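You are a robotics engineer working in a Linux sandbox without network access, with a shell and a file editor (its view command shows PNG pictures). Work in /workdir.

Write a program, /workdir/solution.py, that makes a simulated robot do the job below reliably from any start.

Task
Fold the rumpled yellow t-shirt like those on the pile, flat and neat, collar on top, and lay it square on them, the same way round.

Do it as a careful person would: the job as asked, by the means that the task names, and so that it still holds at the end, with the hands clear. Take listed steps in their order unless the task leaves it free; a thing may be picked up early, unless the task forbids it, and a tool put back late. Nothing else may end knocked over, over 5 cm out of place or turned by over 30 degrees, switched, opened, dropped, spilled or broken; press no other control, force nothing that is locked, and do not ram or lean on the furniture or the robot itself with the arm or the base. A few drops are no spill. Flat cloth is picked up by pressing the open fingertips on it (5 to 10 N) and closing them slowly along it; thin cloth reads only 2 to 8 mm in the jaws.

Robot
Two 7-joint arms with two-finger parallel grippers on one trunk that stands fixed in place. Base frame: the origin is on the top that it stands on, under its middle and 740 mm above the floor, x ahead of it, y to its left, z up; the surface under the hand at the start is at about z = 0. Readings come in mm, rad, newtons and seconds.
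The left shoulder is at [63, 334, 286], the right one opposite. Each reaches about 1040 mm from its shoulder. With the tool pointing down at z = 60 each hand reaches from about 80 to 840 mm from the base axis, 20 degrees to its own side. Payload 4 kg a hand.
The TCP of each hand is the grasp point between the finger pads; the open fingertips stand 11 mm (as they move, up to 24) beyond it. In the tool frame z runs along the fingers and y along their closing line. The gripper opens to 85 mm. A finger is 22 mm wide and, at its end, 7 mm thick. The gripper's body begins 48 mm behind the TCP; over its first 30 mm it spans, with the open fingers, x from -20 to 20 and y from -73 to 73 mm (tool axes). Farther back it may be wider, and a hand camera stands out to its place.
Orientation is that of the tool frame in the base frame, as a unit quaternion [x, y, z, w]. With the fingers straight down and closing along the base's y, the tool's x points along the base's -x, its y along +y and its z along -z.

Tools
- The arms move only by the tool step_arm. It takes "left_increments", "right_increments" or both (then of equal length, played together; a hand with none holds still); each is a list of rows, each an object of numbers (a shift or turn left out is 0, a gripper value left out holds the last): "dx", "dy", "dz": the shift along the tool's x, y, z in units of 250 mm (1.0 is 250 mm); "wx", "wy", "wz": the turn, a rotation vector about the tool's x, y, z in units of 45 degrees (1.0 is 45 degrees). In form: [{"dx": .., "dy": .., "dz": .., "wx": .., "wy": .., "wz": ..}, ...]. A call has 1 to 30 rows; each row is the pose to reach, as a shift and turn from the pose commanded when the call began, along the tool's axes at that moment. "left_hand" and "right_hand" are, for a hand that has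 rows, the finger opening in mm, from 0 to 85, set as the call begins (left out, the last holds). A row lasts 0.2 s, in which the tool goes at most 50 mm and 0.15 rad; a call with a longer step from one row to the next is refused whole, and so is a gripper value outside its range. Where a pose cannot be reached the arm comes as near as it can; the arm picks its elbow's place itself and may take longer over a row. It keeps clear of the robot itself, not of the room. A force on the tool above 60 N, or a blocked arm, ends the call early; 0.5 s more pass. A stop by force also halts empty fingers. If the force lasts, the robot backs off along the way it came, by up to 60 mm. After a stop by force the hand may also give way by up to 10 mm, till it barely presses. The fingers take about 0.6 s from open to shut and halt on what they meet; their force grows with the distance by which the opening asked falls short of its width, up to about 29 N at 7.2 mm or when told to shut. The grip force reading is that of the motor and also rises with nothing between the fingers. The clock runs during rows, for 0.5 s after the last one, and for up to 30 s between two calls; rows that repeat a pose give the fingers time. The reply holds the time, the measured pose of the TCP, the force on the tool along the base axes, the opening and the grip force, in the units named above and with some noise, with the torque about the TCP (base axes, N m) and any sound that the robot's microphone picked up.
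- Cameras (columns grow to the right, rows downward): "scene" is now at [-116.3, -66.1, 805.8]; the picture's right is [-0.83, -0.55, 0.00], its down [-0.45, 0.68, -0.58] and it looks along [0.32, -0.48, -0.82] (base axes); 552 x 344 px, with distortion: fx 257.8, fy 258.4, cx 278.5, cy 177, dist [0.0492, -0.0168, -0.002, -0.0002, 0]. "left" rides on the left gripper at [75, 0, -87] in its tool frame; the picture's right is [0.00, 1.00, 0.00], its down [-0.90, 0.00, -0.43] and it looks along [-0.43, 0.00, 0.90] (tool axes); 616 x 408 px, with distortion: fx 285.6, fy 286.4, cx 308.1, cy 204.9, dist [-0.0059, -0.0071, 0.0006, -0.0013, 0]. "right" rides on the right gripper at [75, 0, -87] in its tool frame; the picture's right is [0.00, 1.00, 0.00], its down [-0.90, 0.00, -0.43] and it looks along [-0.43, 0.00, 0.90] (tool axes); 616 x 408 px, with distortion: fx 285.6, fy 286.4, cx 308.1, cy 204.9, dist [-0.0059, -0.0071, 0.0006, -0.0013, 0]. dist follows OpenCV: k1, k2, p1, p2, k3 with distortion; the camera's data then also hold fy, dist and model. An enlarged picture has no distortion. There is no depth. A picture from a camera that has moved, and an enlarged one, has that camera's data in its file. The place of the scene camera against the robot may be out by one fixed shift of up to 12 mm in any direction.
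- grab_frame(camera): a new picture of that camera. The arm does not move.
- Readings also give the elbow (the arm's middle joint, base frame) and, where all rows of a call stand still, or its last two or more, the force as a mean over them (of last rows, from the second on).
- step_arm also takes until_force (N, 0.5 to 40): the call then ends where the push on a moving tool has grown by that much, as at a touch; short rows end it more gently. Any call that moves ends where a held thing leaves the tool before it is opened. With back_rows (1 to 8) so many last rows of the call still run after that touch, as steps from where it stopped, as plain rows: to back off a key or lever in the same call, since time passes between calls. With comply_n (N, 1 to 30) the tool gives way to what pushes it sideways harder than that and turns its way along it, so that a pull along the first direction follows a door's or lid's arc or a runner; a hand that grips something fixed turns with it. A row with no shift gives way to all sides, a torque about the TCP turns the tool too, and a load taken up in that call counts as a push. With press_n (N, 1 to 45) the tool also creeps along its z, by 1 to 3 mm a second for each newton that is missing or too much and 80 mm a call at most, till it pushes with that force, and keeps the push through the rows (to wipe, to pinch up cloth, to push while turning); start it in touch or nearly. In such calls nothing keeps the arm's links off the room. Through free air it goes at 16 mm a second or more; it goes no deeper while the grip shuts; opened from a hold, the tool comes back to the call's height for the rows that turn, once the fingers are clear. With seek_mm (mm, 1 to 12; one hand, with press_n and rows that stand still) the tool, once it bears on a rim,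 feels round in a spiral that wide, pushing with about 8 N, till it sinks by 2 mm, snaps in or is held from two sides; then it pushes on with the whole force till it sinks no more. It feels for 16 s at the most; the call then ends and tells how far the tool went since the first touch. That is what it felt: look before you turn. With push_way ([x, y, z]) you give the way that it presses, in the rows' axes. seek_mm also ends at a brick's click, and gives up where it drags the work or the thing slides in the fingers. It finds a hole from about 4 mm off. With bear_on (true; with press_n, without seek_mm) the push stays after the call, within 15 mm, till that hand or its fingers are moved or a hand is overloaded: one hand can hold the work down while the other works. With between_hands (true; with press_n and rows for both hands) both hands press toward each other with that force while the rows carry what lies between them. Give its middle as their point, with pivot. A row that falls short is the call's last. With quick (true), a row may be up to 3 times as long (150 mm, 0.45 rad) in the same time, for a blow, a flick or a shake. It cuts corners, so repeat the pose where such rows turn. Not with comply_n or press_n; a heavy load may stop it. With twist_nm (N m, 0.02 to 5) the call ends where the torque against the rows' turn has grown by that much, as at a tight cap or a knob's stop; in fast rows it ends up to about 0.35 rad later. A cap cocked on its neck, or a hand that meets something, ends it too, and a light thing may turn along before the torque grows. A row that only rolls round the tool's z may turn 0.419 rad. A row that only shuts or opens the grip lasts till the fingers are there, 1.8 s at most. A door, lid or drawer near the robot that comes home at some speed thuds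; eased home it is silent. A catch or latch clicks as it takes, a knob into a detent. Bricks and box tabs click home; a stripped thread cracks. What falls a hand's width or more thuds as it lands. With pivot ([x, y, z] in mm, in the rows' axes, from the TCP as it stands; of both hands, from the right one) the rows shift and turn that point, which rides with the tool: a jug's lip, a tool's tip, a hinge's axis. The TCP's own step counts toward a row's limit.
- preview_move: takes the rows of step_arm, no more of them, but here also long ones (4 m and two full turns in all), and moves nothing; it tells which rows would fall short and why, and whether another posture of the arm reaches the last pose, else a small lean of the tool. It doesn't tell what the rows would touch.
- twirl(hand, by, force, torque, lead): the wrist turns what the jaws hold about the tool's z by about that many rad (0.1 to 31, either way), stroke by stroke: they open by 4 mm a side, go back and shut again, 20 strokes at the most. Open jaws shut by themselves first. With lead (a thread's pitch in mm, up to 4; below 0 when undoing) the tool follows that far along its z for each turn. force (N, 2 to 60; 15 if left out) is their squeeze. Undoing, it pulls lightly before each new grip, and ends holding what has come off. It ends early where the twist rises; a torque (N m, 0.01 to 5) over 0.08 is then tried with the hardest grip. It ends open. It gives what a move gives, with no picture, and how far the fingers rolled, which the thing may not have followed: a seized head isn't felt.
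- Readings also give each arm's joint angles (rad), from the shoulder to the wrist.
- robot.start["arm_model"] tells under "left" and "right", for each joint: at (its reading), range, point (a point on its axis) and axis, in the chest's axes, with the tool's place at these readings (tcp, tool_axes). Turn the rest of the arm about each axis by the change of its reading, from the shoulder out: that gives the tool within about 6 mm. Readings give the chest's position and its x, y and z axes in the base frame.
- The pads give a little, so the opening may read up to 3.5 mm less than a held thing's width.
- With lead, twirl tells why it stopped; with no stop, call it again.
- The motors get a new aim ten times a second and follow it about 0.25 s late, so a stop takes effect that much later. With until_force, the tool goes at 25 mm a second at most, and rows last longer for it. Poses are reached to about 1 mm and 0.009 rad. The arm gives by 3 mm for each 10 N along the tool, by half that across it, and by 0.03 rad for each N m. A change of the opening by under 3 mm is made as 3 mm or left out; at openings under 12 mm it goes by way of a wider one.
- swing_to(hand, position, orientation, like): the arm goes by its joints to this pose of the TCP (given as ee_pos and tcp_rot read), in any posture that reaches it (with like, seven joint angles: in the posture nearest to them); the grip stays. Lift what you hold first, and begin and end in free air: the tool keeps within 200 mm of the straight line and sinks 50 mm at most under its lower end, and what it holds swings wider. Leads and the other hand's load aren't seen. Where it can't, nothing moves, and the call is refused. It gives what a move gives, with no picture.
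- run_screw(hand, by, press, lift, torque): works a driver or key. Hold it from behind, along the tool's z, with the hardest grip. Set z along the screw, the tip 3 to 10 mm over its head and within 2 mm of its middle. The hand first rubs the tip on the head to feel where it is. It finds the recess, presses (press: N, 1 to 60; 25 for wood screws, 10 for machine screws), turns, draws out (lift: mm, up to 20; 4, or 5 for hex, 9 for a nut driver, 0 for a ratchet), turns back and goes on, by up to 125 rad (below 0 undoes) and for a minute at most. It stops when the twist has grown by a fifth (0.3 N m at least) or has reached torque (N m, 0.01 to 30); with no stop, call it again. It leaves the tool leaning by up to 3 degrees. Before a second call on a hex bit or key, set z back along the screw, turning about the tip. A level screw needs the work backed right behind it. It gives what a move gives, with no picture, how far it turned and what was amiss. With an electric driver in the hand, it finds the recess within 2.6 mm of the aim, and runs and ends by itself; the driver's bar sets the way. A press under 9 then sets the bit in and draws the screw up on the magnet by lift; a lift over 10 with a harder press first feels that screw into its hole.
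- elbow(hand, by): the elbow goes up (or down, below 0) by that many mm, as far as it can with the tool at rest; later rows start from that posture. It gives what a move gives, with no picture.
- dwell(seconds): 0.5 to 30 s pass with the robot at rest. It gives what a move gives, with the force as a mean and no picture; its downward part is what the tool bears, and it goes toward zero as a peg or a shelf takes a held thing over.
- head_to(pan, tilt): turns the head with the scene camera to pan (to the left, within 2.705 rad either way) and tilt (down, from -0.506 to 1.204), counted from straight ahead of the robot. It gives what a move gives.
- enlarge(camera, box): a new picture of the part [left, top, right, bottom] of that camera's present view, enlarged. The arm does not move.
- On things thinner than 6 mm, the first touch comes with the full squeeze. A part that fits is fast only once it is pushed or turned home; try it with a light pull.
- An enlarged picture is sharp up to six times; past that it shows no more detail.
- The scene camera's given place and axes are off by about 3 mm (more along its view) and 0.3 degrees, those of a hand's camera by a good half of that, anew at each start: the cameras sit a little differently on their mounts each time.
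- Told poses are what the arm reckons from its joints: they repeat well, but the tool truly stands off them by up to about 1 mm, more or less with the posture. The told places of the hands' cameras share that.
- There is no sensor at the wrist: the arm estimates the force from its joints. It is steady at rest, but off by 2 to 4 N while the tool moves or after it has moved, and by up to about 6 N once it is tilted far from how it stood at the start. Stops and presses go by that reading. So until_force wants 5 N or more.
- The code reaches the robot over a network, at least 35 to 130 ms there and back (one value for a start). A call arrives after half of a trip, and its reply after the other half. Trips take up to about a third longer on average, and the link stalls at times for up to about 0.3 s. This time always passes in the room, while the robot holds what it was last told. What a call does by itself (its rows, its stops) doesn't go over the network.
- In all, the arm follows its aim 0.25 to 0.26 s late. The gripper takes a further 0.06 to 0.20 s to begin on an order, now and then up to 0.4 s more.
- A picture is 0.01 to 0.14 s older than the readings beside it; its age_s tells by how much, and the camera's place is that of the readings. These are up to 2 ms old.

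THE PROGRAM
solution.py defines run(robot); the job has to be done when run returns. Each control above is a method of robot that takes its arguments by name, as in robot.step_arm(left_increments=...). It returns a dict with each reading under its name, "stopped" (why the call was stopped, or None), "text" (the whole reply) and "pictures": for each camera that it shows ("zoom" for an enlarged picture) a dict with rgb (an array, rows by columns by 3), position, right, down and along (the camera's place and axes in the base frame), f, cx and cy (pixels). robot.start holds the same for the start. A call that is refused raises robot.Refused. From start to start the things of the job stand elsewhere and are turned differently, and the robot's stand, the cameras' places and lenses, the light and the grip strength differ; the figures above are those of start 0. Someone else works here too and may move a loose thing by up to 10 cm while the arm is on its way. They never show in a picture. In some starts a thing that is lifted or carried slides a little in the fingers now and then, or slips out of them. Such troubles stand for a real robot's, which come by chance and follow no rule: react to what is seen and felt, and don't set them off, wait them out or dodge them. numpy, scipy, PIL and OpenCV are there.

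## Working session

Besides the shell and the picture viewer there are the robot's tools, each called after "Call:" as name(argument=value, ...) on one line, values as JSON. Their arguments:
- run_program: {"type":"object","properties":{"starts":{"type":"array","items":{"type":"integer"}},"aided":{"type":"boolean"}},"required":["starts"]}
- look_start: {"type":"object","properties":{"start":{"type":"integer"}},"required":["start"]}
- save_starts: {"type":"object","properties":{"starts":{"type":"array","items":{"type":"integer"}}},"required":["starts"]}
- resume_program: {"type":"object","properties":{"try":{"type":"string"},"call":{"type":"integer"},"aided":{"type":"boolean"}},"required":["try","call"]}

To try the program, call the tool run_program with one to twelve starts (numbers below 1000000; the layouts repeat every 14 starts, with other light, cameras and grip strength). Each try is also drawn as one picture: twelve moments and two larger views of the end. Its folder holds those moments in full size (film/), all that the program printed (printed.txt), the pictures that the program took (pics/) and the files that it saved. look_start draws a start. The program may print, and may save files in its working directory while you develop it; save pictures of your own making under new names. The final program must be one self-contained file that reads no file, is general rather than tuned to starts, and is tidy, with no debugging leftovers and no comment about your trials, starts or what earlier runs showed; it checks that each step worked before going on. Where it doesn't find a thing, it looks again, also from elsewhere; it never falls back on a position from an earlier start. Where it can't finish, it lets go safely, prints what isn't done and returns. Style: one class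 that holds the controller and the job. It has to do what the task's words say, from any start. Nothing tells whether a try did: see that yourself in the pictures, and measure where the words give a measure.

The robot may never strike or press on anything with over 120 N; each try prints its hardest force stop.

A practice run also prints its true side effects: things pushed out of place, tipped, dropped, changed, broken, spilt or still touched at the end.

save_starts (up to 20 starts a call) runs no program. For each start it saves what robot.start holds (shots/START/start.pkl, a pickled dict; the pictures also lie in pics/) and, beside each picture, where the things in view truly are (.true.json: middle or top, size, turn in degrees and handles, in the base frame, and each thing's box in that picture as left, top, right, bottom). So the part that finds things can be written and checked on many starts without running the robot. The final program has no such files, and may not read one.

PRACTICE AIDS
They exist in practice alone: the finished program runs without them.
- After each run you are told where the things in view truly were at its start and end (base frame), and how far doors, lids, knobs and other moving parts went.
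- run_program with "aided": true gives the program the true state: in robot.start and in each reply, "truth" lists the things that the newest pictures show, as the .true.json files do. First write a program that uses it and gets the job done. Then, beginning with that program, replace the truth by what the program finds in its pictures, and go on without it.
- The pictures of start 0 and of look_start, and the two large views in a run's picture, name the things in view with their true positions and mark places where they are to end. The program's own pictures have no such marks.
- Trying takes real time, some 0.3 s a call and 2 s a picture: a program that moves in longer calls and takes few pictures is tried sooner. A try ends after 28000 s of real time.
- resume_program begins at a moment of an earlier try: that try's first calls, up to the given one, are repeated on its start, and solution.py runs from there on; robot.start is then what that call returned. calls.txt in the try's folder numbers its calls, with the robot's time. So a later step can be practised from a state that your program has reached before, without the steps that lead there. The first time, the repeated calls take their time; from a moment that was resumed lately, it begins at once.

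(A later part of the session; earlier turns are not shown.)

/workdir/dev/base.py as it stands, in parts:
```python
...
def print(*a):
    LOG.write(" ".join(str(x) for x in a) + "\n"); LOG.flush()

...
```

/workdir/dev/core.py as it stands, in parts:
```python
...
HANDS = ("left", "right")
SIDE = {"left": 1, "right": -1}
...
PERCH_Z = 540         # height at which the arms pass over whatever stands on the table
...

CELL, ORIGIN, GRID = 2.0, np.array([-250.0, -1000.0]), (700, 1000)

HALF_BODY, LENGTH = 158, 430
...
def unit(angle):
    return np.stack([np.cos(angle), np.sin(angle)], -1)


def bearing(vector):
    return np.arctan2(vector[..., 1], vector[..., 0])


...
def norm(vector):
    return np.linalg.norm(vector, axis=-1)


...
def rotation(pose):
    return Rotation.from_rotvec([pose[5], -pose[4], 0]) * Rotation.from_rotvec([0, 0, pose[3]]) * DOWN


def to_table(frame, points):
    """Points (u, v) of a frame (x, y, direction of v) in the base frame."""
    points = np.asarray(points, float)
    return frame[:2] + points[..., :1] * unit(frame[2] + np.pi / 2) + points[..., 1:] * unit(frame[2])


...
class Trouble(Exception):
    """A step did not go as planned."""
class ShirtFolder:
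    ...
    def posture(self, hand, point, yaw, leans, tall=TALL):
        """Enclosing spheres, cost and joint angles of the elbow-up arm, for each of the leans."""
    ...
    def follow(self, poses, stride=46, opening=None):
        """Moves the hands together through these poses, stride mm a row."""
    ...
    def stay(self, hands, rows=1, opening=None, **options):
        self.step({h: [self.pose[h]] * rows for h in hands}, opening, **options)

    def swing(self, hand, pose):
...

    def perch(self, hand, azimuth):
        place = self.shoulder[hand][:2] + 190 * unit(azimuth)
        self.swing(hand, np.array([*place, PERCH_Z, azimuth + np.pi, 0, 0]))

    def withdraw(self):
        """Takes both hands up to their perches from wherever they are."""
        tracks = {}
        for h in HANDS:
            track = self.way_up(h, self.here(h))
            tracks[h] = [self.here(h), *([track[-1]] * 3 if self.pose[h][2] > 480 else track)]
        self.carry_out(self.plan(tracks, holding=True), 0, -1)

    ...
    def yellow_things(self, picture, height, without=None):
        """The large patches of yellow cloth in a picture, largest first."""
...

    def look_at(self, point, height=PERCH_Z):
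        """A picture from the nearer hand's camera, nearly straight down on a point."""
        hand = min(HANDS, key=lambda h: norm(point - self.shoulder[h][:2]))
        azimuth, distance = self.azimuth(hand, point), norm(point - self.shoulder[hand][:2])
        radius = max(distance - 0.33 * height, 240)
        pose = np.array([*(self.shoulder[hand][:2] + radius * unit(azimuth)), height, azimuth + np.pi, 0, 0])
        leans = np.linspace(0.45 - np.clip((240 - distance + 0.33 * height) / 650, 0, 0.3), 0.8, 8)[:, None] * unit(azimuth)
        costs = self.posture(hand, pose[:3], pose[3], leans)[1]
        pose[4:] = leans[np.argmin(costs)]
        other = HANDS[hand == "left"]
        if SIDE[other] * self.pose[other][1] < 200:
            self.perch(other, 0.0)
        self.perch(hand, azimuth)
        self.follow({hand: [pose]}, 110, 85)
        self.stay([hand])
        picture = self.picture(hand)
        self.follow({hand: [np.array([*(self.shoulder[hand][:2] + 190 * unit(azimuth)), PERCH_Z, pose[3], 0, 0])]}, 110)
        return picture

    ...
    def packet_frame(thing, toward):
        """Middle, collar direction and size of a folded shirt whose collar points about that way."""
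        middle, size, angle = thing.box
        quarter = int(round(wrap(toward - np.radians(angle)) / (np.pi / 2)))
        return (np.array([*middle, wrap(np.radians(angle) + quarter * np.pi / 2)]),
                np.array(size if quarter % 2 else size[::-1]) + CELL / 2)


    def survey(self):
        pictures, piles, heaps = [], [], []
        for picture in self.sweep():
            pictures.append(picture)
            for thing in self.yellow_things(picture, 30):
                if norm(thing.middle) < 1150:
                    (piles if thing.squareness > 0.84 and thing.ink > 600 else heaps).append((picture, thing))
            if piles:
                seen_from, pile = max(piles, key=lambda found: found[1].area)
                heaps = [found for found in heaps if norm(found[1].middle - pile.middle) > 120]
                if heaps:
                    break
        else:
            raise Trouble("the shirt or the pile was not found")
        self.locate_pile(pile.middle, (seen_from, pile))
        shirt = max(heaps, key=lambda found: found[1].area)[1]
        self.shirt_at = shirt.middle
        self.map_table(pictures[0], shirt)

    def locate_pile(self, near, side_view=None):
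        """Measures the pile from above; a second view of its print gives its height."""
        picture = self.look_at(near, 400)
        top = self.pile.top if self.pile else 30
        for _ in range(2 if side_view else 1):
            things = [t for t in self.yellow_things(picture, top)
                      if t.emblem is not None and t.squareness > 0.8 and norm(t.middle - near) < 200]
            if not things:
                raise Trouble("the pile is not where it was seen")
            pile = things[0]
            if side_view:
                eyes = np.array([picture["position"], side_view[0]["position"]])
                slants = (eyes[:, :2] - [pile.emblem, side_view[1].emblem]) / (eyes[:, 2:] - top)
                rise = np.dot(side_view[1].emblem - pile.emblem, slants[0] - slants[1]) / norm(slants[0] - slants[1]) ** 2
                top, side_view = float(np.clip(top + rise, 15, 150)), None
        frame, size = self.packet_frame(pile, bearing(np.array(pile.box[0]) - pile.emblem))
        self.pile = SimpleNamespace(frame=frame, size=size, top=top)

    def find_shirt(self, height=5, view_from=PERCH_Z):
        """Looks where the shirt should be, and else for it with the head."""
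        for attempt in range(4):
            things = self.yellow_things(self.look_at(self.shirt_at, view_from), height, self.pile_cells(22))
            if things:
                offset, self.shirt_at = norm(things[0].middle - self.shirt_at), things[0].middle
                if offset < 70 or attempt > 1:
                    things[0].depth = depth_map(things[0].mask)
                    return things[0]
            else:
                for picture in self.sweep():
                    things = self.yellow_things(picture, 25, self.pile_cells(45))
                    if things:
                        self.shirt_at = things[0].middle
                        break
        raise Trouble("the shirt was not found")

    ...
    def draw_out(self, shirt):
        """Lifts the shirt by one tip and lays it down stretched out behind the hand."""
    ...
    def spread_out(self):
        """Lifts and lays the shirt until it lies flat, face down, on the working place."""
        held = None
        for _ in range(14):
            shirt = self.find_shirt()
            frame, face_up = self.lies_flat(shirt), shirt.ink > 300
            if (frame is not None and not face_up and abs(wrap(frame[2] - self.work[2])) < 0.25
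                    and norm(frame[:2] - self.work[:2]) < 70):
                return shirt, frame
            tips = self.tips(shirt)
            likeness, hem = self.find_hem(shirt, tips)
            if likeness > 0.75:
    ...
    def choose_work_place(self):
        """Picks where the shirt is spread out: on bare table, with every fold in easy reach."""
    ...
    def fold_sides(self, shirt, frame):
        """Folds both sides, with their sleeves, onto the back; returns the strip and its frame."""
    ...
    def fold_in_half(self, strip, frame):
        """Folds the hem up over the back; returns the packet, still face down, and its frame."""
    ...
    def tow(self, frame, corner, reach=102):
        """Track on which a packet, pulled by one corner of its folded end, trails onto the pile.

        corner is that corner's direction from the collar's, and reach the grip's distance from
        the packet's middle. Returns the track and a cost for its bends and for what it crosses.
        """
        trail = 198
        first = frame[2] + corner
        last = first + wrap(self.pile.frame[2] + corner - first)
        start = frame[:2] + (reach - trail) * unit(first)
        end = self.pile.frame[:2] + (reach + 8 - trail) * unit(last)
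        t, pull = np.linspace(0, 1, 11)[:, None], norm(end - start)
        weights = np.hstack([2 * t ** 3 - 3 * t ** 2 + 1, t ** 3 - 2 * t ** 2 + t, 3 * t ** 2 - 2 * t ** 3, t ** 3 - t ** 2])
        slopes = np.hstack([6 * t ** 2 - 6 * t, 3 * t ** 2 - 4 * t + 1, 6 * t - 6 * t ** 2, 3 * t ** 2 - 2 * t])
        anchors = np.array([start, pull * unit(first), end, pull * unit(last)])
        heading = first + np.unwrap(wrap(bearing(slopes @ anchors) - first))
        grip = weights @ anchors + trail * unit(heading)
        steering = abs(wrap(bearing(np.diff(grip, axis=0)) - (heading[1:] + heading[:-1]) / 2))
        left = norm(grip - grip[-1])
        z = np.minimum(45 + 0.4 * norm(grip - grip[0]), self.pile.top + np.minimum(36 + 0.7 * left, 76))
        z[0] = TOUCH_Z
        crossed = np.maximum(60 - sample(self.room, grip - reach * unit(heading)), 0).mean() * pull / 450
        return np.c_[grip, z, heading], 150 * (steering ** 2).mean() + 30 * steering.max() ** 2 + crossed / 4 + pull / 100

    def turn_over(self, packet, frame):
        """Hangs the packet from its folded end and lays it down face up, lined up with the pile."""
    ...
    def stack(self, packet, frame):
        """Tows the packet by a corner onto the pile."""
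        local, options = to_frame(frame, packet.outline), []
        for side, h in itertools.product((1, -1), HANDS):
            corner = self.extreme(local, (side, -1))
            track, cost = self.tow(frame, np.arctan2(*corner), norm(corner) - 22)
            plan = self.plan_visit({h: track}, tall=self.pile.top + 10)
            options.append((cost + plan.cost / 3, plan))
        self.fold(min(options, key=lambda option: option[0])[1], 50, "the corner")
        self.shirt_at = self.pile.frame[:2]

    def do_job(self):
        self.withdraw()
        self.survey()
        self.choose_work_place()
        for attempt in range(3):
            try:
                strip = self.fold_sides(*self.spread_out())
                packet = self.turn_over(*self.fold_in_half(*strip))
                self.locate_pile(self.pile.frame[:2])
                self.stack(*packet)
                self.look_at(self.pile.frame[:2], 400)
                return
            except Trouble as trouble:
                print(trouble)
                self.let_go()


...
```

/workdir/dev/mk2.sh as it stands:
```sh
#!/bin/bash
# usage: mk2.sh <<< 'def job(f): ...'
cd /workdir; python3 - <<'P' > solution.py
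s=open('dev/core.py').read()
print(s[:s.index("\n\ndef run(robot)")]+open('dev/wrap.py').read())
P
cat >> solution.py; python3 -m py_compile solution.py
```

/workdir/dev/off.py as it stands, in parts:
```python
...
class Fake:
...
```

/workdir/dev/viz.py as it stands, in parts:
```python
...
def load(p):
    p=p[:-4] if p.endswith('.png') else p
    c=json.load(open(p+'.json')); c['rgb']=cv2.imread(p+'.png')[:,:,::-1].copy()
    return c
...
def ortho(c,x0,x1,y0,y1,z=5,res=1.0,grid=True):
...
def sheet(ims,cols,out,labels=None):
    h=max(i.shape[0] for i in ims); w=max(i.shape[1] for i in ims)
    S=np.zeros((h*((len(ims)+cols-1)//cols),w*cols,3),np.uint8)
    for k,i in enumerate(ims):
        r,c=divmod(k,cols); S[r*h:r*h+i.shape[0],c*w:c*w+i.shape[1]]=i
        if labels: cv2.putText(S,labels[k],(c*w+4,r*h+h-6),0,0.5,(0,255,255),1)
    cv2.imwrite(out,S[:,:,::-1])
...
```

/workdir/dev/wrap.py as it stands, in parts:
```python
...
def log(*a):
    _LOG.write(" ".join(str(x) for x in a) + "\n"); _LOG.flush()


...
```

```bash
cd /workdir; head -8 runs/019_start0/log.txt | cut -c1-600;  head -8 runs/019_start2/log.txt | cut -c1-600; grep -n "def swing" -A22 dev/base.py
```

```text
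  #1 [1.1] dwel  {'seconds': 0.5} 
  #2 [4.3] step 13 {} |l [208, 213, 539] F=[1.1, 0.7, 0.9] w=85.1 g=0.1 j=[0.9, -0.4, -0.0, 1.5, 0.1, 1.8, 2.3] |r [228, -420, 540] F=[0.0, 0.3, 2.1] w=85.1 g=0.0 j=[-0.1, -0.4, 0.3, 1.4, 0.0, 1.8, -2.8] 
[4s 7r] > survey ()
  REFUSED swing_to it found no way there; nothing moved
  TROUBLE in survey the left arm cannot swing there
Traceback (most recent call last):
  File "solution.py", line 316, in swing
    self.reply = self.robot.swing_to(hand=hand, position=pose[:3].tolist(),
[5s 8r] > survey ()
  REFUSED swing_to it found no way there; nothing moved
  TROUBLE in survey the left arm cannot swing there
Traceback (most recent call last):
  File "solution.py", line 316, in swing
    self.reply = self.robot.swing_to(hand=hand, position=pose[:3].tolist(),
149:    def swing(self, h, q):
150-        s = 1 if h == "right" else -1
151-        w = q[:3] - TOOL * axis(q[4:]) - SHOULDER[h]
152-        d, r, az = np.linalg.norm(w), np.hypot(*w[:2]), np.arctan2(w[1], w[0])
153-        j2 = np.pi / 2 - np.arctan2(w[2], r) - np.arccos(np.clip((d * d + UPPER ** 2 - FORE ** 2) / (2 * UPPER * d), -1, 1))
154-        j4 = np.pi - np.arccos(np.clip((UPPER ** 2 + FORE ** 2 - d * d) / (2 * UPPER * FORE), -1, 1))
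155-        like = [s * az, j2, 0, j4, 0, np.pi - j2 - j4, s * (q[3] - az - np.pi)]
156-        self.r = self.robot.swing_to(hand=h, position=[float(v) for v in q[:3]], orientation=[float(v) for v in rotation(q).as_quat()], like=[float(v) for v in like])
157-        print("   like", np.round(like, 2).tolist())
158-        self.cmd[h] = np.array(q, float)
159-
160-    def grip(self, grips, rows=1, **kw):
161-        return self.play({h: [self.cmd[h]] * rows for h in grips}, grips, **kw)
162-
163-    def shot(self, cam):
164-        return self.robot.grab_frame(camera=cam)["pictures"][cam]
165-
166-    def zoom(self, cam, box):
167-        return self.robot.enlarge(camera=cam, box=[int(v) for v in box])["pictures"]["zoom"]
168-
169-    def head(self, pan, tilt):
170-        self.r = self.robot.head_to(pan=pan, tilt=tilt)
171-
```

```bash
cd /workdir; dev/mk2.sh <<'E'
def job(f):
    f.withdraw()
    for h in HANDS:
      for az, r, z in [(0.3,190,540),(0.0,190,540),(0.6,190,540),(0.9,190,540),(1.2,190,540),(0,250,500),(1.2,250,500),(0,250,400),(1.2,250,400),(0,190,540),(-0.8,190,540),(-1.5,190,540),(0,190,540)]:
        az*=SIDE[h]
        pose=np.array([*(f.shoulder[h][:2]+r*unit(az)),z,az+np.pi,0,0])
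        log(h,az,r,z,f.posture(h,pose[:3],pose[3],pose[None,4:])[2][0], type(pose[:3].tolist()[0]))
        try: f.swing(h,pose)
        except Trouble:
            try:
                f.reply=f.robot.swing_to(hand=h,position=pose[:3].tolist(),orientation=rotation(pose).as_quat().tolist()); f.pose[h]=pose
            except f.robot.Refused: pass
E

```

```text
(no output)
```

Call:
run_program(starts=[0])

```text
start 0: the program ran to its end; ended at 45 s after 46 calls; force stops 0; side effects: none; picture: runs/020_start0/film.png
truly, at the start (base frame, mm): yellow t-shirt middle [379.0, -457.0, 26.0], its own corners (two of the hem, then the upper outer ends) [[362.0, -449.0, 1.0], [391.0, -510.0, 1.0], [409.0, -547.0, 5.0], [321.0, -378.0, 1.0]], the middle of its top edge [369.0, -572.0, 1.0], 24% lying open; heart practice frame middle [681.0, -187.0, 25.0], turned 90.0 degrees; leaf practice frame middle [678.0, 139.0, 25.0], turned 90.0 degrees; folded yellow t-shirt middle [682.0, -485.0, 31.0], turned 1.0 degrees
truly, at the end (base frame, mm): yellow t-shirt middle [379.0, -457.0, 26.0], its own corners (two of the hem, then the upper outer ends) [[362.0, -449.0, 1.0], [391.0, -510.0, 1.0], [409.0, -547.0, 5.0], [321.0, -378.0, 1.0]], the middle of its top edge [369.0, -572.0, 1.0], 24% lying open
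```

```bash
cd /workdir; cut -c1-260 runs/020_start0/log.txt
```

```text
  #1 [1.1] dwel  {'seconds': 0.5} 
  #2 [4.3] step 13 {} |l [208, 213, 539] F=[2.3, 0.3, 0.6] w=85.1 g=0.1 j=[0.8, -0.4, -0.0, 1.5, 0.1, 1.8, 2.3] |r [228, -420, 541] F=[-0.3, 0.1, 2.2] w=85.1 g=0.0 j=[-0.1, -0.4, 0.3, 1.4, 0.0, 1.8, -2.8] 
left 0.3 190 540 [-0.3  -0.2   0.    1.27  0.    2.07  0.  ] <class 'float'>
  REFUSED swing_to it found no way there; nothing moved
  REFUSED swing_to it found no way there; nothing moved
left 0.0 190 540 [-0.   -0.2   0.    1.27  0.    2.07 -0.  ] <class 'float'>
  REFUSED swing_to it found no way there; nothing moved
  REFUSED swing_to it found no way there; nothing moved
left 0.6 190 540 [-0.6  -0.2   0.    1.27  0.    2.07 -0.  ] <class 'float'>
  REFUSED swing_to it found no way there; nothing moved
  REFUSED swing_to it found no way there; nothing moved
left 0.9 190 540 [-0.9  -0.2   0.    1.27  0.    2.07 -0.  ] <class 'float'>
  REFUSED swing_to it found no way there; nothing moved
  REFUSED swing_to it found no way there; nothing moved
left 1.2 190 540 [-1.2  -0.2   0.    1.27 -0.    2.07 -0.  ] <class 'float'>
  REFUSED swing_to it found no way there; nothing moved
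  REFUSED swing_to it found no way there; nothing moved
left 0 250 500 [-0.   -0.11  0.    1.34  0.    1.91 -0.  ] <class 'float'>
  #13 [12.3] swin 0 {'hand': 'left'} |l [310, 330, 500] F=[0.6, -0.2, 1.4] w=85.1 g=0.0 j=[0.1, -0.1, 0.0, 1.3, 0.0, 1.9, -0.0] 
left 1.2 250 500 [-1.2  -0.11  0.    1.34 -0.    1.91 -0.  ] <class 'float'>
  #14 [16.0] swin 0 {'hand': 'left'} |l [150, 563, 500] F=[1.4, 0.0, 1.1] w=85.1 g=0.1 j=[-1.1, -0.1, 0.1, 1.3, 0.0, 1.9, -0.0] 
left 0 250 400 [-0.   -0.15  0.    1.7   0.    1.6  -0.  ] <class 'float'>
  #15 [19.7] swin 0 {'hand': 'left'} |l [310, 330, 400] F=[0.3, 0.7, 1.8] w=85.1 g=0.1 j=[-0.0, -0.2, -0.0, 1.7, -0.0, 1.6, 0.0] 
left 1.2 250 400 [-1.2  -0.15  0.    1.7  -0.    1.6  -0.  ] <class 'float'>
  #16 [23.4] swin 0 {'hand': 'left'} |l [150, 563, 400] F=[1.0, -0.9, 1.3] w=85.1 g=0.0 j=[-1.1, -0.2, 0.1, 1.7, 0.0, 1.6, -0.0] 
left 0 190 540 [-0.   -0.2   0.    1.27  0.    2.07 -0.  ] <class 'float'>
  REFUSED swing_to it found no way there; nothing moved
  REFUSED swing_to it found no way there; nothing moved
left -0.8 190 540 [ 0.8  -0.2   0.    1.27  0.    2.07 -0.  ] <class 'float'>
  REFUSED swing_to it found no way there; nothing moved
  REFUSED swing_to it found no way there; nothing moved
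left -1.5 190 540 [ 1.5  -0.2   0.    1.27  0.    2.07 -0.  ] <class 'float'>
  REFUSED swing_to it found no way there; nothing moved
  REFUSED swing_to it found no way there; nothing moved
left 0 190 540 [-0.   -0.2   0.    1.27  0.    2.07 -0.  ] <class 'float'>
  REFUSED swing_to it found no way there; nothing moved
  REFUSED swing_to it found no way there; nothing moved
right -0.3 190 540 [-0.3  -0.2   0.    1.27  0.    2.07  0.  ] <class 'float'>
  REFUSED swing_to it found no way there; nothing moved
  REFUSED swing_to it found no way there; nothing moved
right -0.0 190 540 [ 0.   -0.2   0.    1.27 -0.    2.07  0.  ] <class 'float'>
  REFUSED swing_to it found no way there; nothing moved
  REFUSED swing_to it found no way there; nothing moved
right -0.6 190 540 [-0.6  -0.2   0.    1.27 -0.    2.07  0.  ] <class 'float'>
  REFUSED swing_to it found no way there; nothing moved
  REFUSED swing_to it found no way there; nothing moved
right -0.9 190 540 [-0.9  -0.2   0.    1.27 -0.    2.07  0.  ] <class 'float'>
  REFUSED swing_to it found no way there; nothing moved
  REFUSED swing_to it found no way there; nothing moved
right -1.2 190 540 [-1.2  -0.2   0.    1.27 -0.    2.07  0.  ] <class 'float'>
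  REFUSED swing_to it found no way there; nothing moved
  REFUSED swing_to it found no way there; nothing moved
right 0 250 500 [ 0.   -0.11  0.    1.34 -0.    1.91  0.  ] <class 'float'>
  #35 [33.1] swin 0 {'hand': 'right'} |r [310, -330, 500] F=[-0.2, -2.2, 1.9] w=85.1 g=0.0 j=[0.1, -0.1, 0.1, 1.3, 0.0, 1.9, -0.0] 
right -1.2 250 500 [-1.2  -0.11  0.    1.34 -0.    1.91  0.  ] <class 'float'>
  #36 [36.8] swin 0 {'hand': 'right'} |r [151, -563, 500] F=[2.0, 0.0, 1.2] w=85.1 g=0.0 j=[-1.1, -0.1, 0.1, 1.3, 0.0, 1.9, -0.0] 
right 0 250 400 [ 0.   -0.15  0.    1.7  -0.    1.6   0.  ] <class 'float'>
  #37 [40.4] swin 0 {'hand': 'right'} |r [310, -330, 400] F=[1.6, -1.6, 0.8] w=85.1 g=0.1 j=[-0.0, -0.2, -0.0, 1.7, -0.0, 1.6, 0.0] 
right -1.2 250 400 [-1.2  -0.15  0.    1.7  -0.    1.6   0.  ] <class 'float'>
  #38 [44.1] swin 0 {'hand': 'right'} |r [150, -563, 400] F=[1.3, -0.2, 2.7] w=85.1 g=0.1 j=[-1.1, -0.2, 0.1, 1.7, 0.0, 1.6, -0.0] 
right 0 190 540 [ 0.   -0.2   0.    1.27 -0.    2.07  0.  ] <class 'float'>
  REFUSED swing_to it found no way there; nothing moved
  REFUSED swing_to it found no way there; nothing moved
right 0.8 190 540 [ 0.8  -0.2   0.    1.27 -0.    2.07 -0.  ] <class 'float'>
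  REFUSED swing_to it found no way there; nothing moved
  REFUSED swing_to it found no way there; nothing moved
right 1.5 190 540 [ 1.5  -0.2   0.    1.27 -0.    2.07  0.  ] <class 'float'>
  REFUSED swing_to it found no way there; nothing moved
  REFUSED swing_to it found no way there; nothing moved
right 0 190 540 [ 0.   -0.2   0.    1.27 -0.    2.07  0.  ] <class 'float'>
  REFUSED swing_to it found no way there; nothing moved
  REFUSED swing_to it found no way there; nothing moved
END 87.66758513450623
```

```bash
cd /workdir; python3 - <<'E'
s=open('dev/core.py').read()
s=s.replace('''    def perch(self, hand, azimuth):
        place = self.shoulder[hand][:2] + 190 * unit(azimuth)
        self.swing(hand, np.array([*place, PERCH_Z, azimuth + np.pi, 0, 0]))
''','''    def perch(self, hand, azimuth):
        place = self.shoulder[hand][:2] + 190 * unit(azimuth)
        self.swing(hand, np.array([*place, PERCH_Z, azimuth + np.pi, *(0.35 * unit(azimuth))]))
        return self.pose[hand]
''')
s=s.replace('''        self.perch(hand, azimuth)
        self.follow({hand: [pose]}, 110, 85)
        self.stay([hand])
        picture = self.picture(hand)
        self.follow({hand: [np.array([*(self.shoulder[hand][:2] + 190 * unit(azimuth)), PERCH_Z, pose[3], 0, 0])]}, 110)
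''','''        perch = self.perch(hand, azimuth)
        self.follow({hand: [pose]}, 110, 85)
        self.stay([hand])
        picture = self.picture(hand)
        self.follow({hand: [perch]}, 110)
''')
open('dev/core.py','w').write(s)
E
dev/mk2.sh <<'E'
def job(f):
    f.withdraw()
    f.survey()
    f.choose_work_place()
    f.draw_out(f.find_shirt())
    f.find_shirt()
E
```

```text
(no output)
```

Call:
run_program(starts=[0,2,4,11], aided=true)

```text
start 0: the program ran to its end; ended at 103 s after 32 calls; force stops 0; side effects: none; picture: runs/021_start0/film.png
truly, at the start (base frame, mm): yellow t-shirt middle [379.0, -457.0, 26.0], its own corners (two of the hem, then the upper outer ends) [[362.0, -449.0, 1.0], [391.0, -510.0, 1.0], [409.0, -547.0, 5.0], [321.0, -378.0, 1.0]], the middle of its top edge [369.0, -572.0, 1.0], 24% lying open; heart practice frame middle [681.0, -187.0, 25.0], turned 90.0 degrees; leaf practice frame middle [678.0, 139.0, 25.0], turned 90.0 degrees; folded yellow t-shirt middle [682.0, -485.0, 31.0], turned 1.0 degrees
truly, at the end (base frame, mm): yellow t-shirt middle [292.0, 32.0, 13.0], its own corners (two of the hem, then the upper outer ends) [[247.0, 10.0, 1.0], [455.0, -99.0, 2.0], [457.0, -110.0, 11.0], [128.0, 175.0, 2.0]], the middle of its top edge [262.0, -17.0, 28.0], 35% lying open

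start 2: the program ran to its end; ended at 117 s after 37 calls; force stops 0; side effects: none; picture: runs/021_start2/film.png
truly, at the start (base frame, mm): yellow t-shirt middle [574.0, 393.0, 26.0], its own corners (two of the hem, then the upper outer ends) [[567.0, 375.0, 1.0], [625.0, 408.0, 1.0], [661.0, 430.0, 5.0], [500.0, 327.0, 1.0]], the middle of its top edge [689.0, 392.0, 1.0], 24% lying open; heart practice frame middle [387.0, 681.0, 25.0], turned 180.0 degrees; maple punch needle middle [581.0, -86.0, 11.0], turned 155.0 degrees; folded yellow t-shirt middle [685.0, 681.0, 31.0], turned 91.0 degrees; yarn ball middle [505.0, -252.0, 34.0], turned -150.0 degrees; folded yellow t-shirt middle [674.0, 689.0, 10.0], turned 89.0 degrees
truly, at the end (base frame, mm): yellow t-shirt middle [451.0, 189.0, 18.0], its own corners (two of the hem, then the upper outer ends) [[314.0, 46.0, 9.0], [338.0, 32.0, 2.0], [460.0, 210.0, 1.0], [431.0, 151.0, 40.0]], the middle of its top edge [594.0, 271.0, 14.0], 29% lying open

start 4: the program ran to its end; ended at 107 s after 37 calls; force stops 0; side effects: none; picture: runs/021_start4/film.png
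truly, at the start (base frame, mm): yellow t-shirt middle [324.0, -465.0, 26.0], its own corners (two of the hem, then the upper outer ends) [[307.0, -457.0, 1.0], [334.0, -518.0, 1.0], [352.0, -556.0, 5.0], [266.0, -385.0, 1.0]], the middle of its top edge [311.0, -580.0, 1.0], 24% lying open; heart practice frame middle [581.0, -187.0, 25.0], turned 90.0 degrees; leaf practice frame middle [578.0, 139.0, 25.0], turned 90.0 degrees; folded yellow t-shirt middle [582.0, -485.0, 31.0], turned 1.0 degrees; folded yellow t-shirt middle [589.0, -474.0, 10.0], turned -1.0 degrees
truly, at the end (base frame, mm): yellow t-shirt middle [229.0, 77.0, 20.0], its own corners (two of the hem, then the upper outer ends) [[164.0, 56.0, 1.0], [275.0, 36.0, 2.0], [277.0, -60.0, 1.0], [145.0, 26.0, 2.0]], the middle of its top edge [305.0, 0.0, 41.0], 28% lying open

start 11: the program ran to its end; ended at 115 s after 33 calls; force stops 0; side effects: none; picture: runs/021_start11/film.png
truly, at the start (base frame, mm): yellow t-shirt middle [505.0, -504.0, 26.0], its own corners (two of the hem, then the upper outer ends) [[487.0, -497.0, 1.0], [522.0, -554.0, 1.0], [544.0, -590.0, 5.0], [438.0, -431.0, 1.0]], the middle of its top edge [507.0, -619.0, 1.0], 24% lying open; folded yellow t-shirt middle [782.0, -584.0, 31.0], turned 1.0 degrees
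truly, at the end (base frame, mm): yellow t-shirt middle [320.0, 24.0, 10.0], its own corners (two of the hem, then the upper outer ends) [[279.0, 30.0, 2.0], [481.0, -114.0, 2.0], [479.0, -127.0, 11.0], [166.0, 172.0, 20.0]], the middle of its top edge [343.0, 27.0, 46.0], 40% lying open
```

```bash
cd /workdir; cut -c1-300 runs/021_start0/log.txt; grep -v "^  #" runs/021_start2/log.txt | cut -c1-300
```

```text
  #1 [1.1] dwel  {'seconds': 0.5} 
  #2 [5.0] step 13 {} |l [209, 211, 540] F=[0.4, 0.6, 1.1] w=85.1 g=0.1 j=[0.9, -0.4, -0.0, 1.4, 0.1, 1.8, 2.3] |r [227, -420, 540] F=[0.0, 0.1, 1.9] w=85.1 g=0.0 j=[-0.1, -0.4, 0.3, 1.4, 0.0, 1.8, -2.8] 
[5s 7r] > survey ()
  #3 [13.3] swin 0 {'hand': 'left'} |l [129, 507, 541] F=[0.7, -0.2, 1.0] w=85.1 g=0.0 j=[-1.1, -0.4, 0.0, 1.5, 0.0, 1.8, -0.0] 
  #4 [22.0] swin 0 {'hand': 'right'} |r [129, -507, 540] F=[0.9, -1.4, 0.9] w=85.1 g=0.2 j=[-1.1, -0.5, 0.0, 1.5, 0.0, 1.8, -0.0] 
  #5 [23.7] head  {'pan': 0, 'tilt': 1.05} 
  #6 picture {'camera': 'scene'}
    TRUTH [[362, -449, 1], [391, -510, 1], [409, -547, 5], [321, -378, 1]] [369, -572, 1] 0.24 73.0
[24s 37r] > locate_pile ([ 672. -487.], (dict, {area=40096.00 box=((675.11, -484.15), (192.89, 224.74), 3.01) middle=[ 672. -487.] squareness=0.92 ink=4868.00}))
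  #7 [27.1] swin 0 {'hand': 'right'} |r [244, -377, 540] F=[0.3, -1.9, 1.7] w=85.1 g=0.1 j=[-0.2, -0.4, 0.0, 1.5, 0.0, 1.8, 0.0] 
  #8 [28.5] step 4 {'quick': True, 'right_hand': 85.0} |r [544, -454, 400] F=[-0.2, 0.6, 0.8] w=85.1 g=0.2 j=[-0.2, 0.1, 0.0, 1.5, -0.0, 1.1, 0.0] 
  #9 [29.3] step 1 {} |r [544, -454, 400] F=[0.1, 0.4, 1.0] w=85.1 g=0.0 j=[-0.2, 0.1, 0.0, 1.5, -0.0, 1.0, 0.0] 
  #10 picture {'camera': 'right'}
    TRUTH [[362, -449, 1], [391, -510, 1], [409, -547, 5], [321, -378, 1]] [369, -572, 1] 0.24 73.0
    TRUTH pile [682.0, -485.0, 31.0] 1.0
    TRUTH pile [689.0, -474.0, 10.0] -1.0
  #11 [31.6] step 4 {'quick': True} |r [245, -377, 540] F=[0.2, -1.4, 0.2] w=85.1 g=0.1 j=[-0.2, -0.4, 0.0, 1.5, 0.0, 1.8, -0.0] 
   state namespace(frame=array([ 685.07, -490.69,    1.61]), size=array([182.36, 222.69]), top=25.11510735275851) None None
   state namespace(frame=array([ 685.07, -490.69,    1.61]), size=array([182.36, 222.69]), top=25.11510735275851) None None
[32s 50r] > choose_work_place ()
   state namespace(frame=array([ 685.07, -490.69,    1.61]), size=array([182.36, 222.69]), top=25.11510735275851) [110.    0.    0.5] [304.   0.]
[32s 175r] > find_shirt ()
  #12 [63.4] swin 0 {'hand': 'right'} |r [237, -401, 540] F=[0.9, 1.4, 1.6] w=85.1 g=0.1 j=[-0.4, -0.4, 0.0, 1.5, 0.0, 1.8, -0.0] 
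  #13 [64.2] step 1 {'quick': True, 'right_hand': 85.0} |r [283, -419, 540] F=[1.6, 0.3, 1.3] w=85.1 g=0.1 j=[-0.4, -0.3, 0.0, 1.4, 0.0, 1.8, -0.0] 
  #14 [64.9] step 1 {} |r [283, -419, 539] F=[0.7, 0.1, 1.5] w=85.1 g=0.1 j=[-0.4, -0.3, 0.0, 1.4, 0.0, 1.8, -0.0] 
  #15 picture {'camera': 'right'}
    TRUTH [[362, -449, 1], [391, -510, 1], [409, -547, 5], [321, -378, 1]] [369, -572, 1] 0.24 73.0
  #16 [65.7] step 1 {'quick': True} |r [236, -400, 540] F=[-0.5, -0.7, 1.8] w=85.1 g=0.0 j=[-0.4, -0.5, 0.0, 1.5, 0.0, 1.8, -0.0] 
   < find_shirt {area=29312.00 box=((396.02, -472.13), (184.70, 239.79), 7.43) middle=[ 365.49 -470.98] squareness=0.66 ink=0.00}
[66s 216r] > draw_out ({area=29312.00 box=((396.02, -472.13), (184.70, 239.79), 7.43) middle=[ 365.49 -470.98] squareness=0.66 ink=0.00})
   < tips ({point=[ 294. -366.] fill=0.24}, {point=[ 474. -410.] fill=0.29}, {point=[ 430. -386.] fill=0.31}, {point=[ 412. -588.] fill=0.31}, {point=[ 372. -382.] fill=0.33}, {point=[ 486. -506.] fill=0.39}, {point=[ 330. -558.] fill=0.42})
[66s 217r] > pinch ({cost=3.80}, 40)
  #17 [70.3] swin 0 {'hand': 'right'} |r [246, -369, 540] F=[0.4, 0.1, 0.4] w=85.1 g=0.0 j=[-0.4, -0.4, 0.0, 1.4, -0.1, 1.8, 0.9] 
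  #18 [72.5] step 5 {'quick': True, 'right_hand': 40.0} |r [304, -381, 108] F=[-0.7, -0.8, -0.1] w=40.5 g=0.1 j=[-0.2, 0.3, -0.1, 2.4, 0.1, 0.6, 0.6] 
  #19 [73.6] step 3 {} |r [305, -382, 28] F=[1.2, -2.9, 4.8] w=40.7 g=0.3 j=[-0.1, 0.6, 0.0, 2.4, 0.3, 0.3, 0.5] 
  #20 [74.8] step 3 {'press_n': 7} |r [305, -382, 28] F=[1.3, -1.9, 5.4] w=40.7 g=0.5 j=[-0.1, 0.6, 0.0, 2.4, 0.3, 0.3, 0.5] 
  #21 [80.5] step 2 {'press_n': 7, 'right_hand': 0.0} |r [306, -382, 29] F=[2.1, 1.2, 6.6] w=6.4 g=13.0 j=[-0.1, 0.6, 0.0, 2.4, 0.3, 0.3, 0.5] 
  #22 [81.7] step 3 {} |r [305, -382, 32] F=[2.7, 1.4, 0.6] w=5.9 g=13.6 j=[-0.1, 0.5, 0.0, 2.4, 0.3, 0.3, 0.5] 
   < pinch True
   poses {'right': array([ 304.9 , -381.56,   28.  ,    3.75,   -0.11,   -0.08])}
  #23 [89.0] step 30 {} |r [235, 46, 157] F=[-0.9, 0.4, 1.3] w=5.3 g=28.6 j=[0.7, 0.5, -0.6, 1.8, 0.3, 0.9, 0.8] 
  #24 [90.5] step 4 {} |r [140, 140, 33] F=[2.0, -1.4, 3.1] w=5.3 g=28.5 j=[1.1, 0.8, -0.4, 1.7, 0.5, 0.7, 0.4] 
  #25 [92.6] step 2 {'right_hand': 40.0} |r [139, 141, 33] F=[1.2, 0.0, 1.0] w=40.0 g=0.1 j=[1.1, 0.8, -0.4, 1.7, 0.5, 0.7, 0.4] 
  #26 [93.9] step 3 {} |r [140, 141, 113] F=[0.8, -1.7, 0.7] w=40.0 g=0.0 j=[1.1, 0.7, -0.5, 1.7, 0.4, 0.9, 0.5] 
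  #27 [96.4] step 7 {'quick': True} |r [92, -143, 538] F=[-0.5, -0.6, 2.1] w=40.0 g=0.0 j=[1.0, -0.4, -0.1, 1.4, -0.2, 1.8, 1.1] 
[96s 537r] > find_shirt ()
  #28 [100.2] swin 0 {'hand': 'right'} |r [178, -180, 540] F=[-0.6, 0.2, 0.5] w=40.0 g=0.1 j=[0.9, -0.4, 0.0, 1.5, -0.0, 1.8, 0.0] 
  #29 [101.0] step 1 {'quick': True, 'right_hand': 85.0} |r [209, -141, 540] F=[-0.1, 0.9, -0.2] w=85.1 g=0.0 j=[0.9, -0.4, -0.0, 1.5, -0.0, 1.7, 0.0] 
  #30 [101.8] step 1 {} |r [209, -142, 540] F=[-0.1, 0.9, -0.2] w=85.1 g=0.1 j=[0.9, -0.4, -0.0, 1.5, -0.0, 1.7, 0.0] 
  #31 picture {'camera': 'right'}
    TRUTH [[247, 10, 1], [455, -99, 2], [457, -110, 11], [128, 175, 2]] [262, -17, 28] 0.35 38.0
  #32 [102.6] step 1 {'quick': True} |r [177, -182, 541] F=[-0.1, 0.2, 1.6] w=85.1 g=0.1 j=[0.9, -0.5, -0.0, 1.5, -0.0, 1.8, 0.0] 
   < find_shirt {area=49896.00 box=((284.70, 13.74), (189.05, 438.56), 53.37) middle=[302.  37.] squareness=0.60 ink=0.00}
END 550.5588185787201
[5s 6r] > survey ()
    TRUTH [[567, 375, 1], [625, 408, 1], [661, 430, 5], [500, 327, 1]] [689, 392, 1] 0.24 73.0
[24s 33r] > locate_pile ([682. 684.], (dict, {area=38616.00 box=((683.04, 685.72), (219.14, 188.82), 2.53) middle=[682. 684.] squareness=0.93 ink=5328.00}))
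    TRUTH [[567, 375, 1], [625, 408, 1], [661, 430, 5], [500, 327, 1]] [689, 392, 1] 0.24 73.0
    TRUTH pile [685.0, 681.0, 31.0] 91.0
    TRUTH pile [674.0, 689.0, 10.0] 89.0
   state namespace(frame=array([686.86, 682.97,  -3.1 ]), size=array([181.67, 219.19]), top=34.5006405752285) None None
   state namespace(frame=array([686.86, 682.97,  -3.1 ]), size=array([181.67, 219.19]), top=34.5006405752285) None None
[32s 49r] > choose_work_place ()
   state namespace(frame=array([686.86, 682.97,  -3.1 ]), size=array([181.67, 219.19]), top=34.5006405752285) [190.   20.    0.5] [396. 128.]
[32s 183r] > find_shirt ()
    TRUTH [[567, 375, 1], [625, 408, 1], [661, 430, 5], [500, 327, 1]] [689, 392, 1] 0.24 73.0
   < find_shirt {area=23840.00 box=((568.35, 408.26), (234.17, 176.83), 18.73) middle=[572.13 388.13] squareness=0.58 ink=0.00}
[67s 223r] > draw_out ({area=23840.00 box=((568.35, 408.26), (234.17, 176.83), 18.73) middle=[572.13 388.13] squareness=0.58 ink=0.00})
   < tips ({point=[674. 352.] fill=0.16}, {point=[506. 442.] fill=0.22}, {point=[688. 402.] fill=0.24}, {point=[476. 316.] fill=0.30}, {point=[530. 486.] fill=0.31}, {point=[498. 390.] fill=0.34}, {point=[632. 476.] fill=0.37}, {point=[552. 310.] fill=0.43})
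[67s 224r] > pinch ({cost=4.39}, 40)
   < pinch True
   poses {'left': array([656.15, 358.5 ,  28.  ,   1.22,   0.  ,   0.  ])}
[103s 558r] > find_shirt ()
    TRUTH [[314, 46, 9], [338, 32, 2], [460, 210, 1], [431, 151, 40]] [594, 271, 14] 0.29 62.0
    TRUTH [[314, 46, 9], [338, 32, 2], [460, 210, 1], [431, 151, 40]] [594, 271, 14] 0.29 62.0
   < find_shirt {area=39796.00 box=((461.11, 170.25), (379.93, 153.23), 29.87) middle=[465.26 162.84] squareness=0.68 ink=0.00}
END 584.3541011810303
```

```bash
cd /workdir; rm -f v/s.png; ls runs/021_start0/pics; python3 - <<'E'
import sys; sys.path.insert(0,'dev')
from off import *
ims=[]
for s,(cx,cy,yaw) in {0:(682,-485,1),2:(685,681,91),4:(582,-485,1),11:(782,-584,1)}.items():
    f=ShirtFolder(Fake(s))
    fs=sorted(glob.glob(f'runs/021_start{s}/pics/*.png')); fs=[x for x in fs if 'scene' not in x and '000' not in x]
    pic=load(fs[0]); print(fs[0],pic['position'],pic['along'])
    for z in (25,34,42):
        t=[t for t in f.yellow_things(pic,z) if t.emblem is not None][0]; print(z,np.round(t.box[0]),np.round(t.box[1]),t.box[2],t.emblem)
    im=ortho(pic,cx-150,cx+150,cy-150,cy+150,z=42,res=0.6,grid=False)
    P=to_table(np.array([cx,cy,np.radians(yaw+90)]),[(94.5,114.5),(-94.5,114.5),(-94.5,-114.5),(94.5,-114.5)])
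    pp=lambda p:(int((cy+150-p[1])/0.6),int((cx+150-p[0])/0.6))
    cv2.polylines(im,[np.array([pp(p) for p in P])],True,(255,255,255),1)
    for p in t.outline[::2]: cv2.circle(im,pp(p),1,(0,0,255))
    ims.append(im)
    sc=load(sorted(glob.glob(f'runs/021_start{s}/pics/*scene.png'))[-1])
    for z in (25,42):
        t=[t for t in f.yellow_things(sc,z) if t.emblem is not None][0]; print('  scene',z,np.round(t.box[0]),np.round(t.box[1]),t.emblem)
sheet(ims,2,'v/s.png')
E
grep -h "state" runs/021_start*/log.txt | grep None | uniq; python3 -c "
import json;print([o for o in json.load(open('/workdir/shots/4/pics/000_scene.true.json'))['things'] if 'folded' in o['name']])"
```

```text
000_left.json
000_left.png
000_right.json
000_right.png
000_scene.json
000_scene.png
009_scene.json
009_scene.png
014_right.json
014_right.png
020_right.json
020_right.png
041_right.json
041_right.png
runs/021_start0/pics/014_right.png [573.6, -462.8, 510.9] [0.0023, -0.0013, -1.0]
25 [ 685. -491.] [181. 222.] 2.3373055458068848 [ 684.   -527.64]
34 [ 683. -490.] [178. 218.] 1.7357046604156494 [ 681.97 -526.42]
42 [ 680. -490.] [177. 214.] 1.2453641891479492 [ 680.01 -525.37]
  scene 25 [ 680. -487.] [195. 227.] [ 682.11 -529.59]
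  scene 42 [ 664. -477.] [191. 220.] [ 665.42 -517.94]
runs/021_start2/pics/013_left.png [593.2, 633.7, 511.9] [0.0032, 0.0019, -1.0]
25 [689. 683.] [223. 184.] 1.2730300426483154 [726.59 681.83]
34 [687. 683.] [219. 181.] 2.337306022644043 [724.22 680.87]
42 [685. 682.] [215. 178.] 2.38594388961792 [722.   680.29]
  scene 25 [689. 690.] [219. 189.] [733.16 690.74]
  scene 42 [671. 675.] [215. 186.] [714.99 675.44]
runs/021_start4/pics/013_right.png [482.6, -441.2, 510.8] [0.0038, -0.0029, -1.0]
25 [ 585. -486.] [184. 225.] 1.1017061471939087 [ 585.13 -524.11]
34 [ 584. -485.] [181. 221.] 1.2188751697540283 [ 583.21 -522.51]
42 [ 582. -485.] [178. 216.] 1.2453641891479492 [ 581.52 -521.07]
  scene 25 [ 587. -473.] [189. 226.] [ 587.36 -516.03]
  scene 42 [ 572. -463.] [185. 222.] [ 572.57 -504.76]
runs/021_start11/pics/013_right.png [676.7, -544.0, 511.2] [0.0011, 0.0018, -1.0]
25 [ 783. -587.] [183. 224.] 1.1934894323349 [ 783.22 -624.74]
34 [ 781. -587.] [180. 219.] 1.2188752889633179 [ 781.02 -623.28]
42 [ 781. -585.] [176. 218.] 2.385944128036499 [ 779.47 -621.79]
  scene 25 [ 782. -582.] [236. 204.] [ 784.8  -623.29]
  scene 42 [ 763. -569.] [230. 198.] [ 765.67 -609.7 ]
   state namespace(frame=array([ 685.07, -490.69,    1.61]), size=array([182.36, 222.69]), top=25.11510735275851) None None
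   state namespace(frame=array([ 783.1 , -586.69,    1.59]), size=array([184.46, 224.53]), top=25.67855818691175) None None
   state namespace(frame=array([686.86, 682.97,  -3.1 ]), size=array([181.67, 219.19]), top=34.5006405752285) None None
   state namespace(frame=array([ 586.17, -486.55,    1.59]), size=array([186.59, 228.26]), top=21.10169535557302) None None
[{'name': 'folded yellow t-shirt', 'centre': [582.0, -485.0, 31.0], 'size': [189.0, 229.0, 21.0], 'yaw': 1.0, 'tilt': 0, 'foot_top_z': [21.0, 42.0], 'box': [259, 166, 310, 202]}, {'name': 'folded yellow t-shirt', 'centre': [589.0, -474.0, 10.0], 'size': [189.0, 229.0, 21.0], 'yaw': -1.0, 'tilt': 0, 'foot_top_z': [-2.0, 22.0], 'box': [259, 180, 308, 204]}]
```

View /workdir/v/s.png

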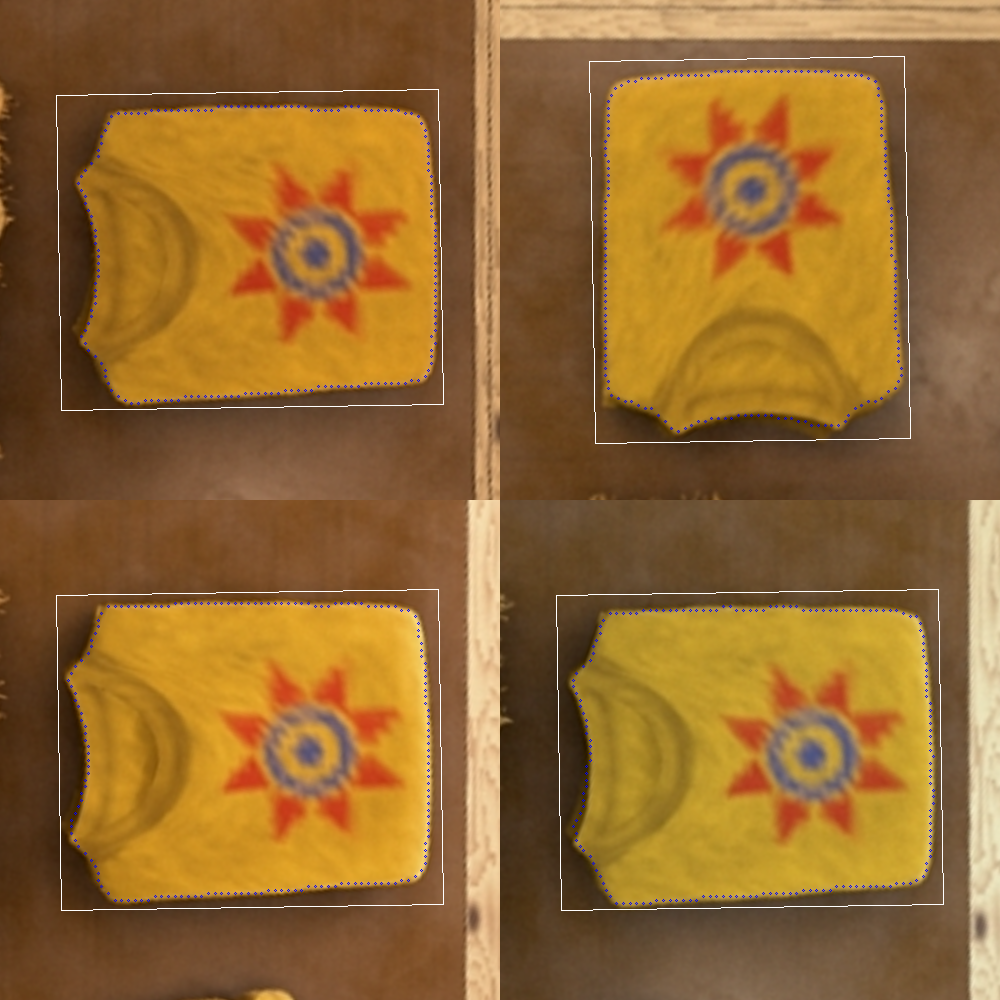

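```bash
cd /workdir; python3 - <<'E'
s=open('dev/core.py').read()
old=s[s.index("    def locate_pile"):s.index("    def find_shirt")]
new='''    def view_pile(self, near, top, height, back):
        picture = self.look_at(near, height, back)
        for thing in self.yellow_things(picture, top):
            if thing.emblem is not None and thing.squareness > 0.8 and norm(thing.middle - near) < 200:
                return picture, thing
        raise Trouble("the pile is not where it was seen")

    def locate_pile(self, near):
        """Measures the pile from above; two views of its print give its height."""
        top = self.pile.top if self.pile else 30
        picture, pile = self.view_pile(near, top, 400, 130)
        if not self.pile:
            other, aslant = self.view_pile(near, top, 480, 480)
            eyes = np.array([picture["position"], other["position"]])
            parallax = np.subtract(*((eyes[:, :2] - [pile.emblem, aslant.emblem]) / (eyes[:, 2:] - top)))
            top = float(np.clip(top + (aslant.emblem - pile.emblem) @ parallax / (parallax @ parallax), 15, 150))
            pile = min(self.yellow_things(picture, top), key=lambda thing: norm(thing.middle - pile.middle))
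        frame, size = self.packet_frame(pile, bearing(np.array(pile.box[0]) - pile.emblem))
        self.pile = SimpleNamespace(frame=frame, size=size + 4, top=top)

'''
s=s.replace(old,new)
s=s.replace("self.locate_pile(pile.middle, (seen_from, pile))","self.locate_pile(pile.middle)")
s=s.replace("seen_from, pile = max(piles, key=lambda found: found[1].area)","pile = max(piles, key=lambda found: found[1].area)[1]")
s=s.replace("def look_at(self, point, height=PERCH_Z):","def look_at(self, point, height, back):")
s=s.replace('''        """A picture from the nearer hand's camera, nearly straight down on a point."""''','''        """A picture of a point from the nearer hand's camera, with the hand this high and this far back."""''')
s=s.replace("radius = max(distance - 0.33 * height, 240)","radius = max(distance - back, 240)")
s=s.replace("np.clip((240 - distance + 0.33 * height) / 650, 0, 0.3)","np.clip((240 - distance + back) / 650, 0, 0.3)")
s=s.replace("self.look_at(self.shirt_at, view_from)","self.look_at(self.shirt_at, view_from, view_from / 3)")
s=s.replace("self.look_at(self.pile.frame[:2], 400)","self.look_at(self.pile.frame[:2], 400, 130)")
s=s.replace("self.pile.top + np.minimum(36 + 0.7 * left, 76)","self.pile.top + np.minimum(47 + 0.7 * left, 87)")
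s=s.replace("tall=self.pile.top + 10","tall=self.pile.top + 20")
s=s.replace("for _ in range(14):","for _ in range(LIFTS):")
s=s.replace("\nCELL, ORIGIN","LIFTS = 14            # most lifts spent on spreading the shirt out\n\nCELL, ORIGIN")
open('dev/core.py','w').write(s)
E
dev/mk2.sh <<'E'
LIFTS = 8
def job(f):
    f.withdraw()
    f.survey()
    f.choose_work_place()
    strip = f.fold_sides(*f.spread_out())
    packet = f.turn_over(*f.fold_in_half(*strip))
    f.locate_pile(f.pile.frame[:2])
    f.stack(*packet)
    f.look_at(f.pile.frame[:2], 400, 130)
E
```

```text
(no output)
```

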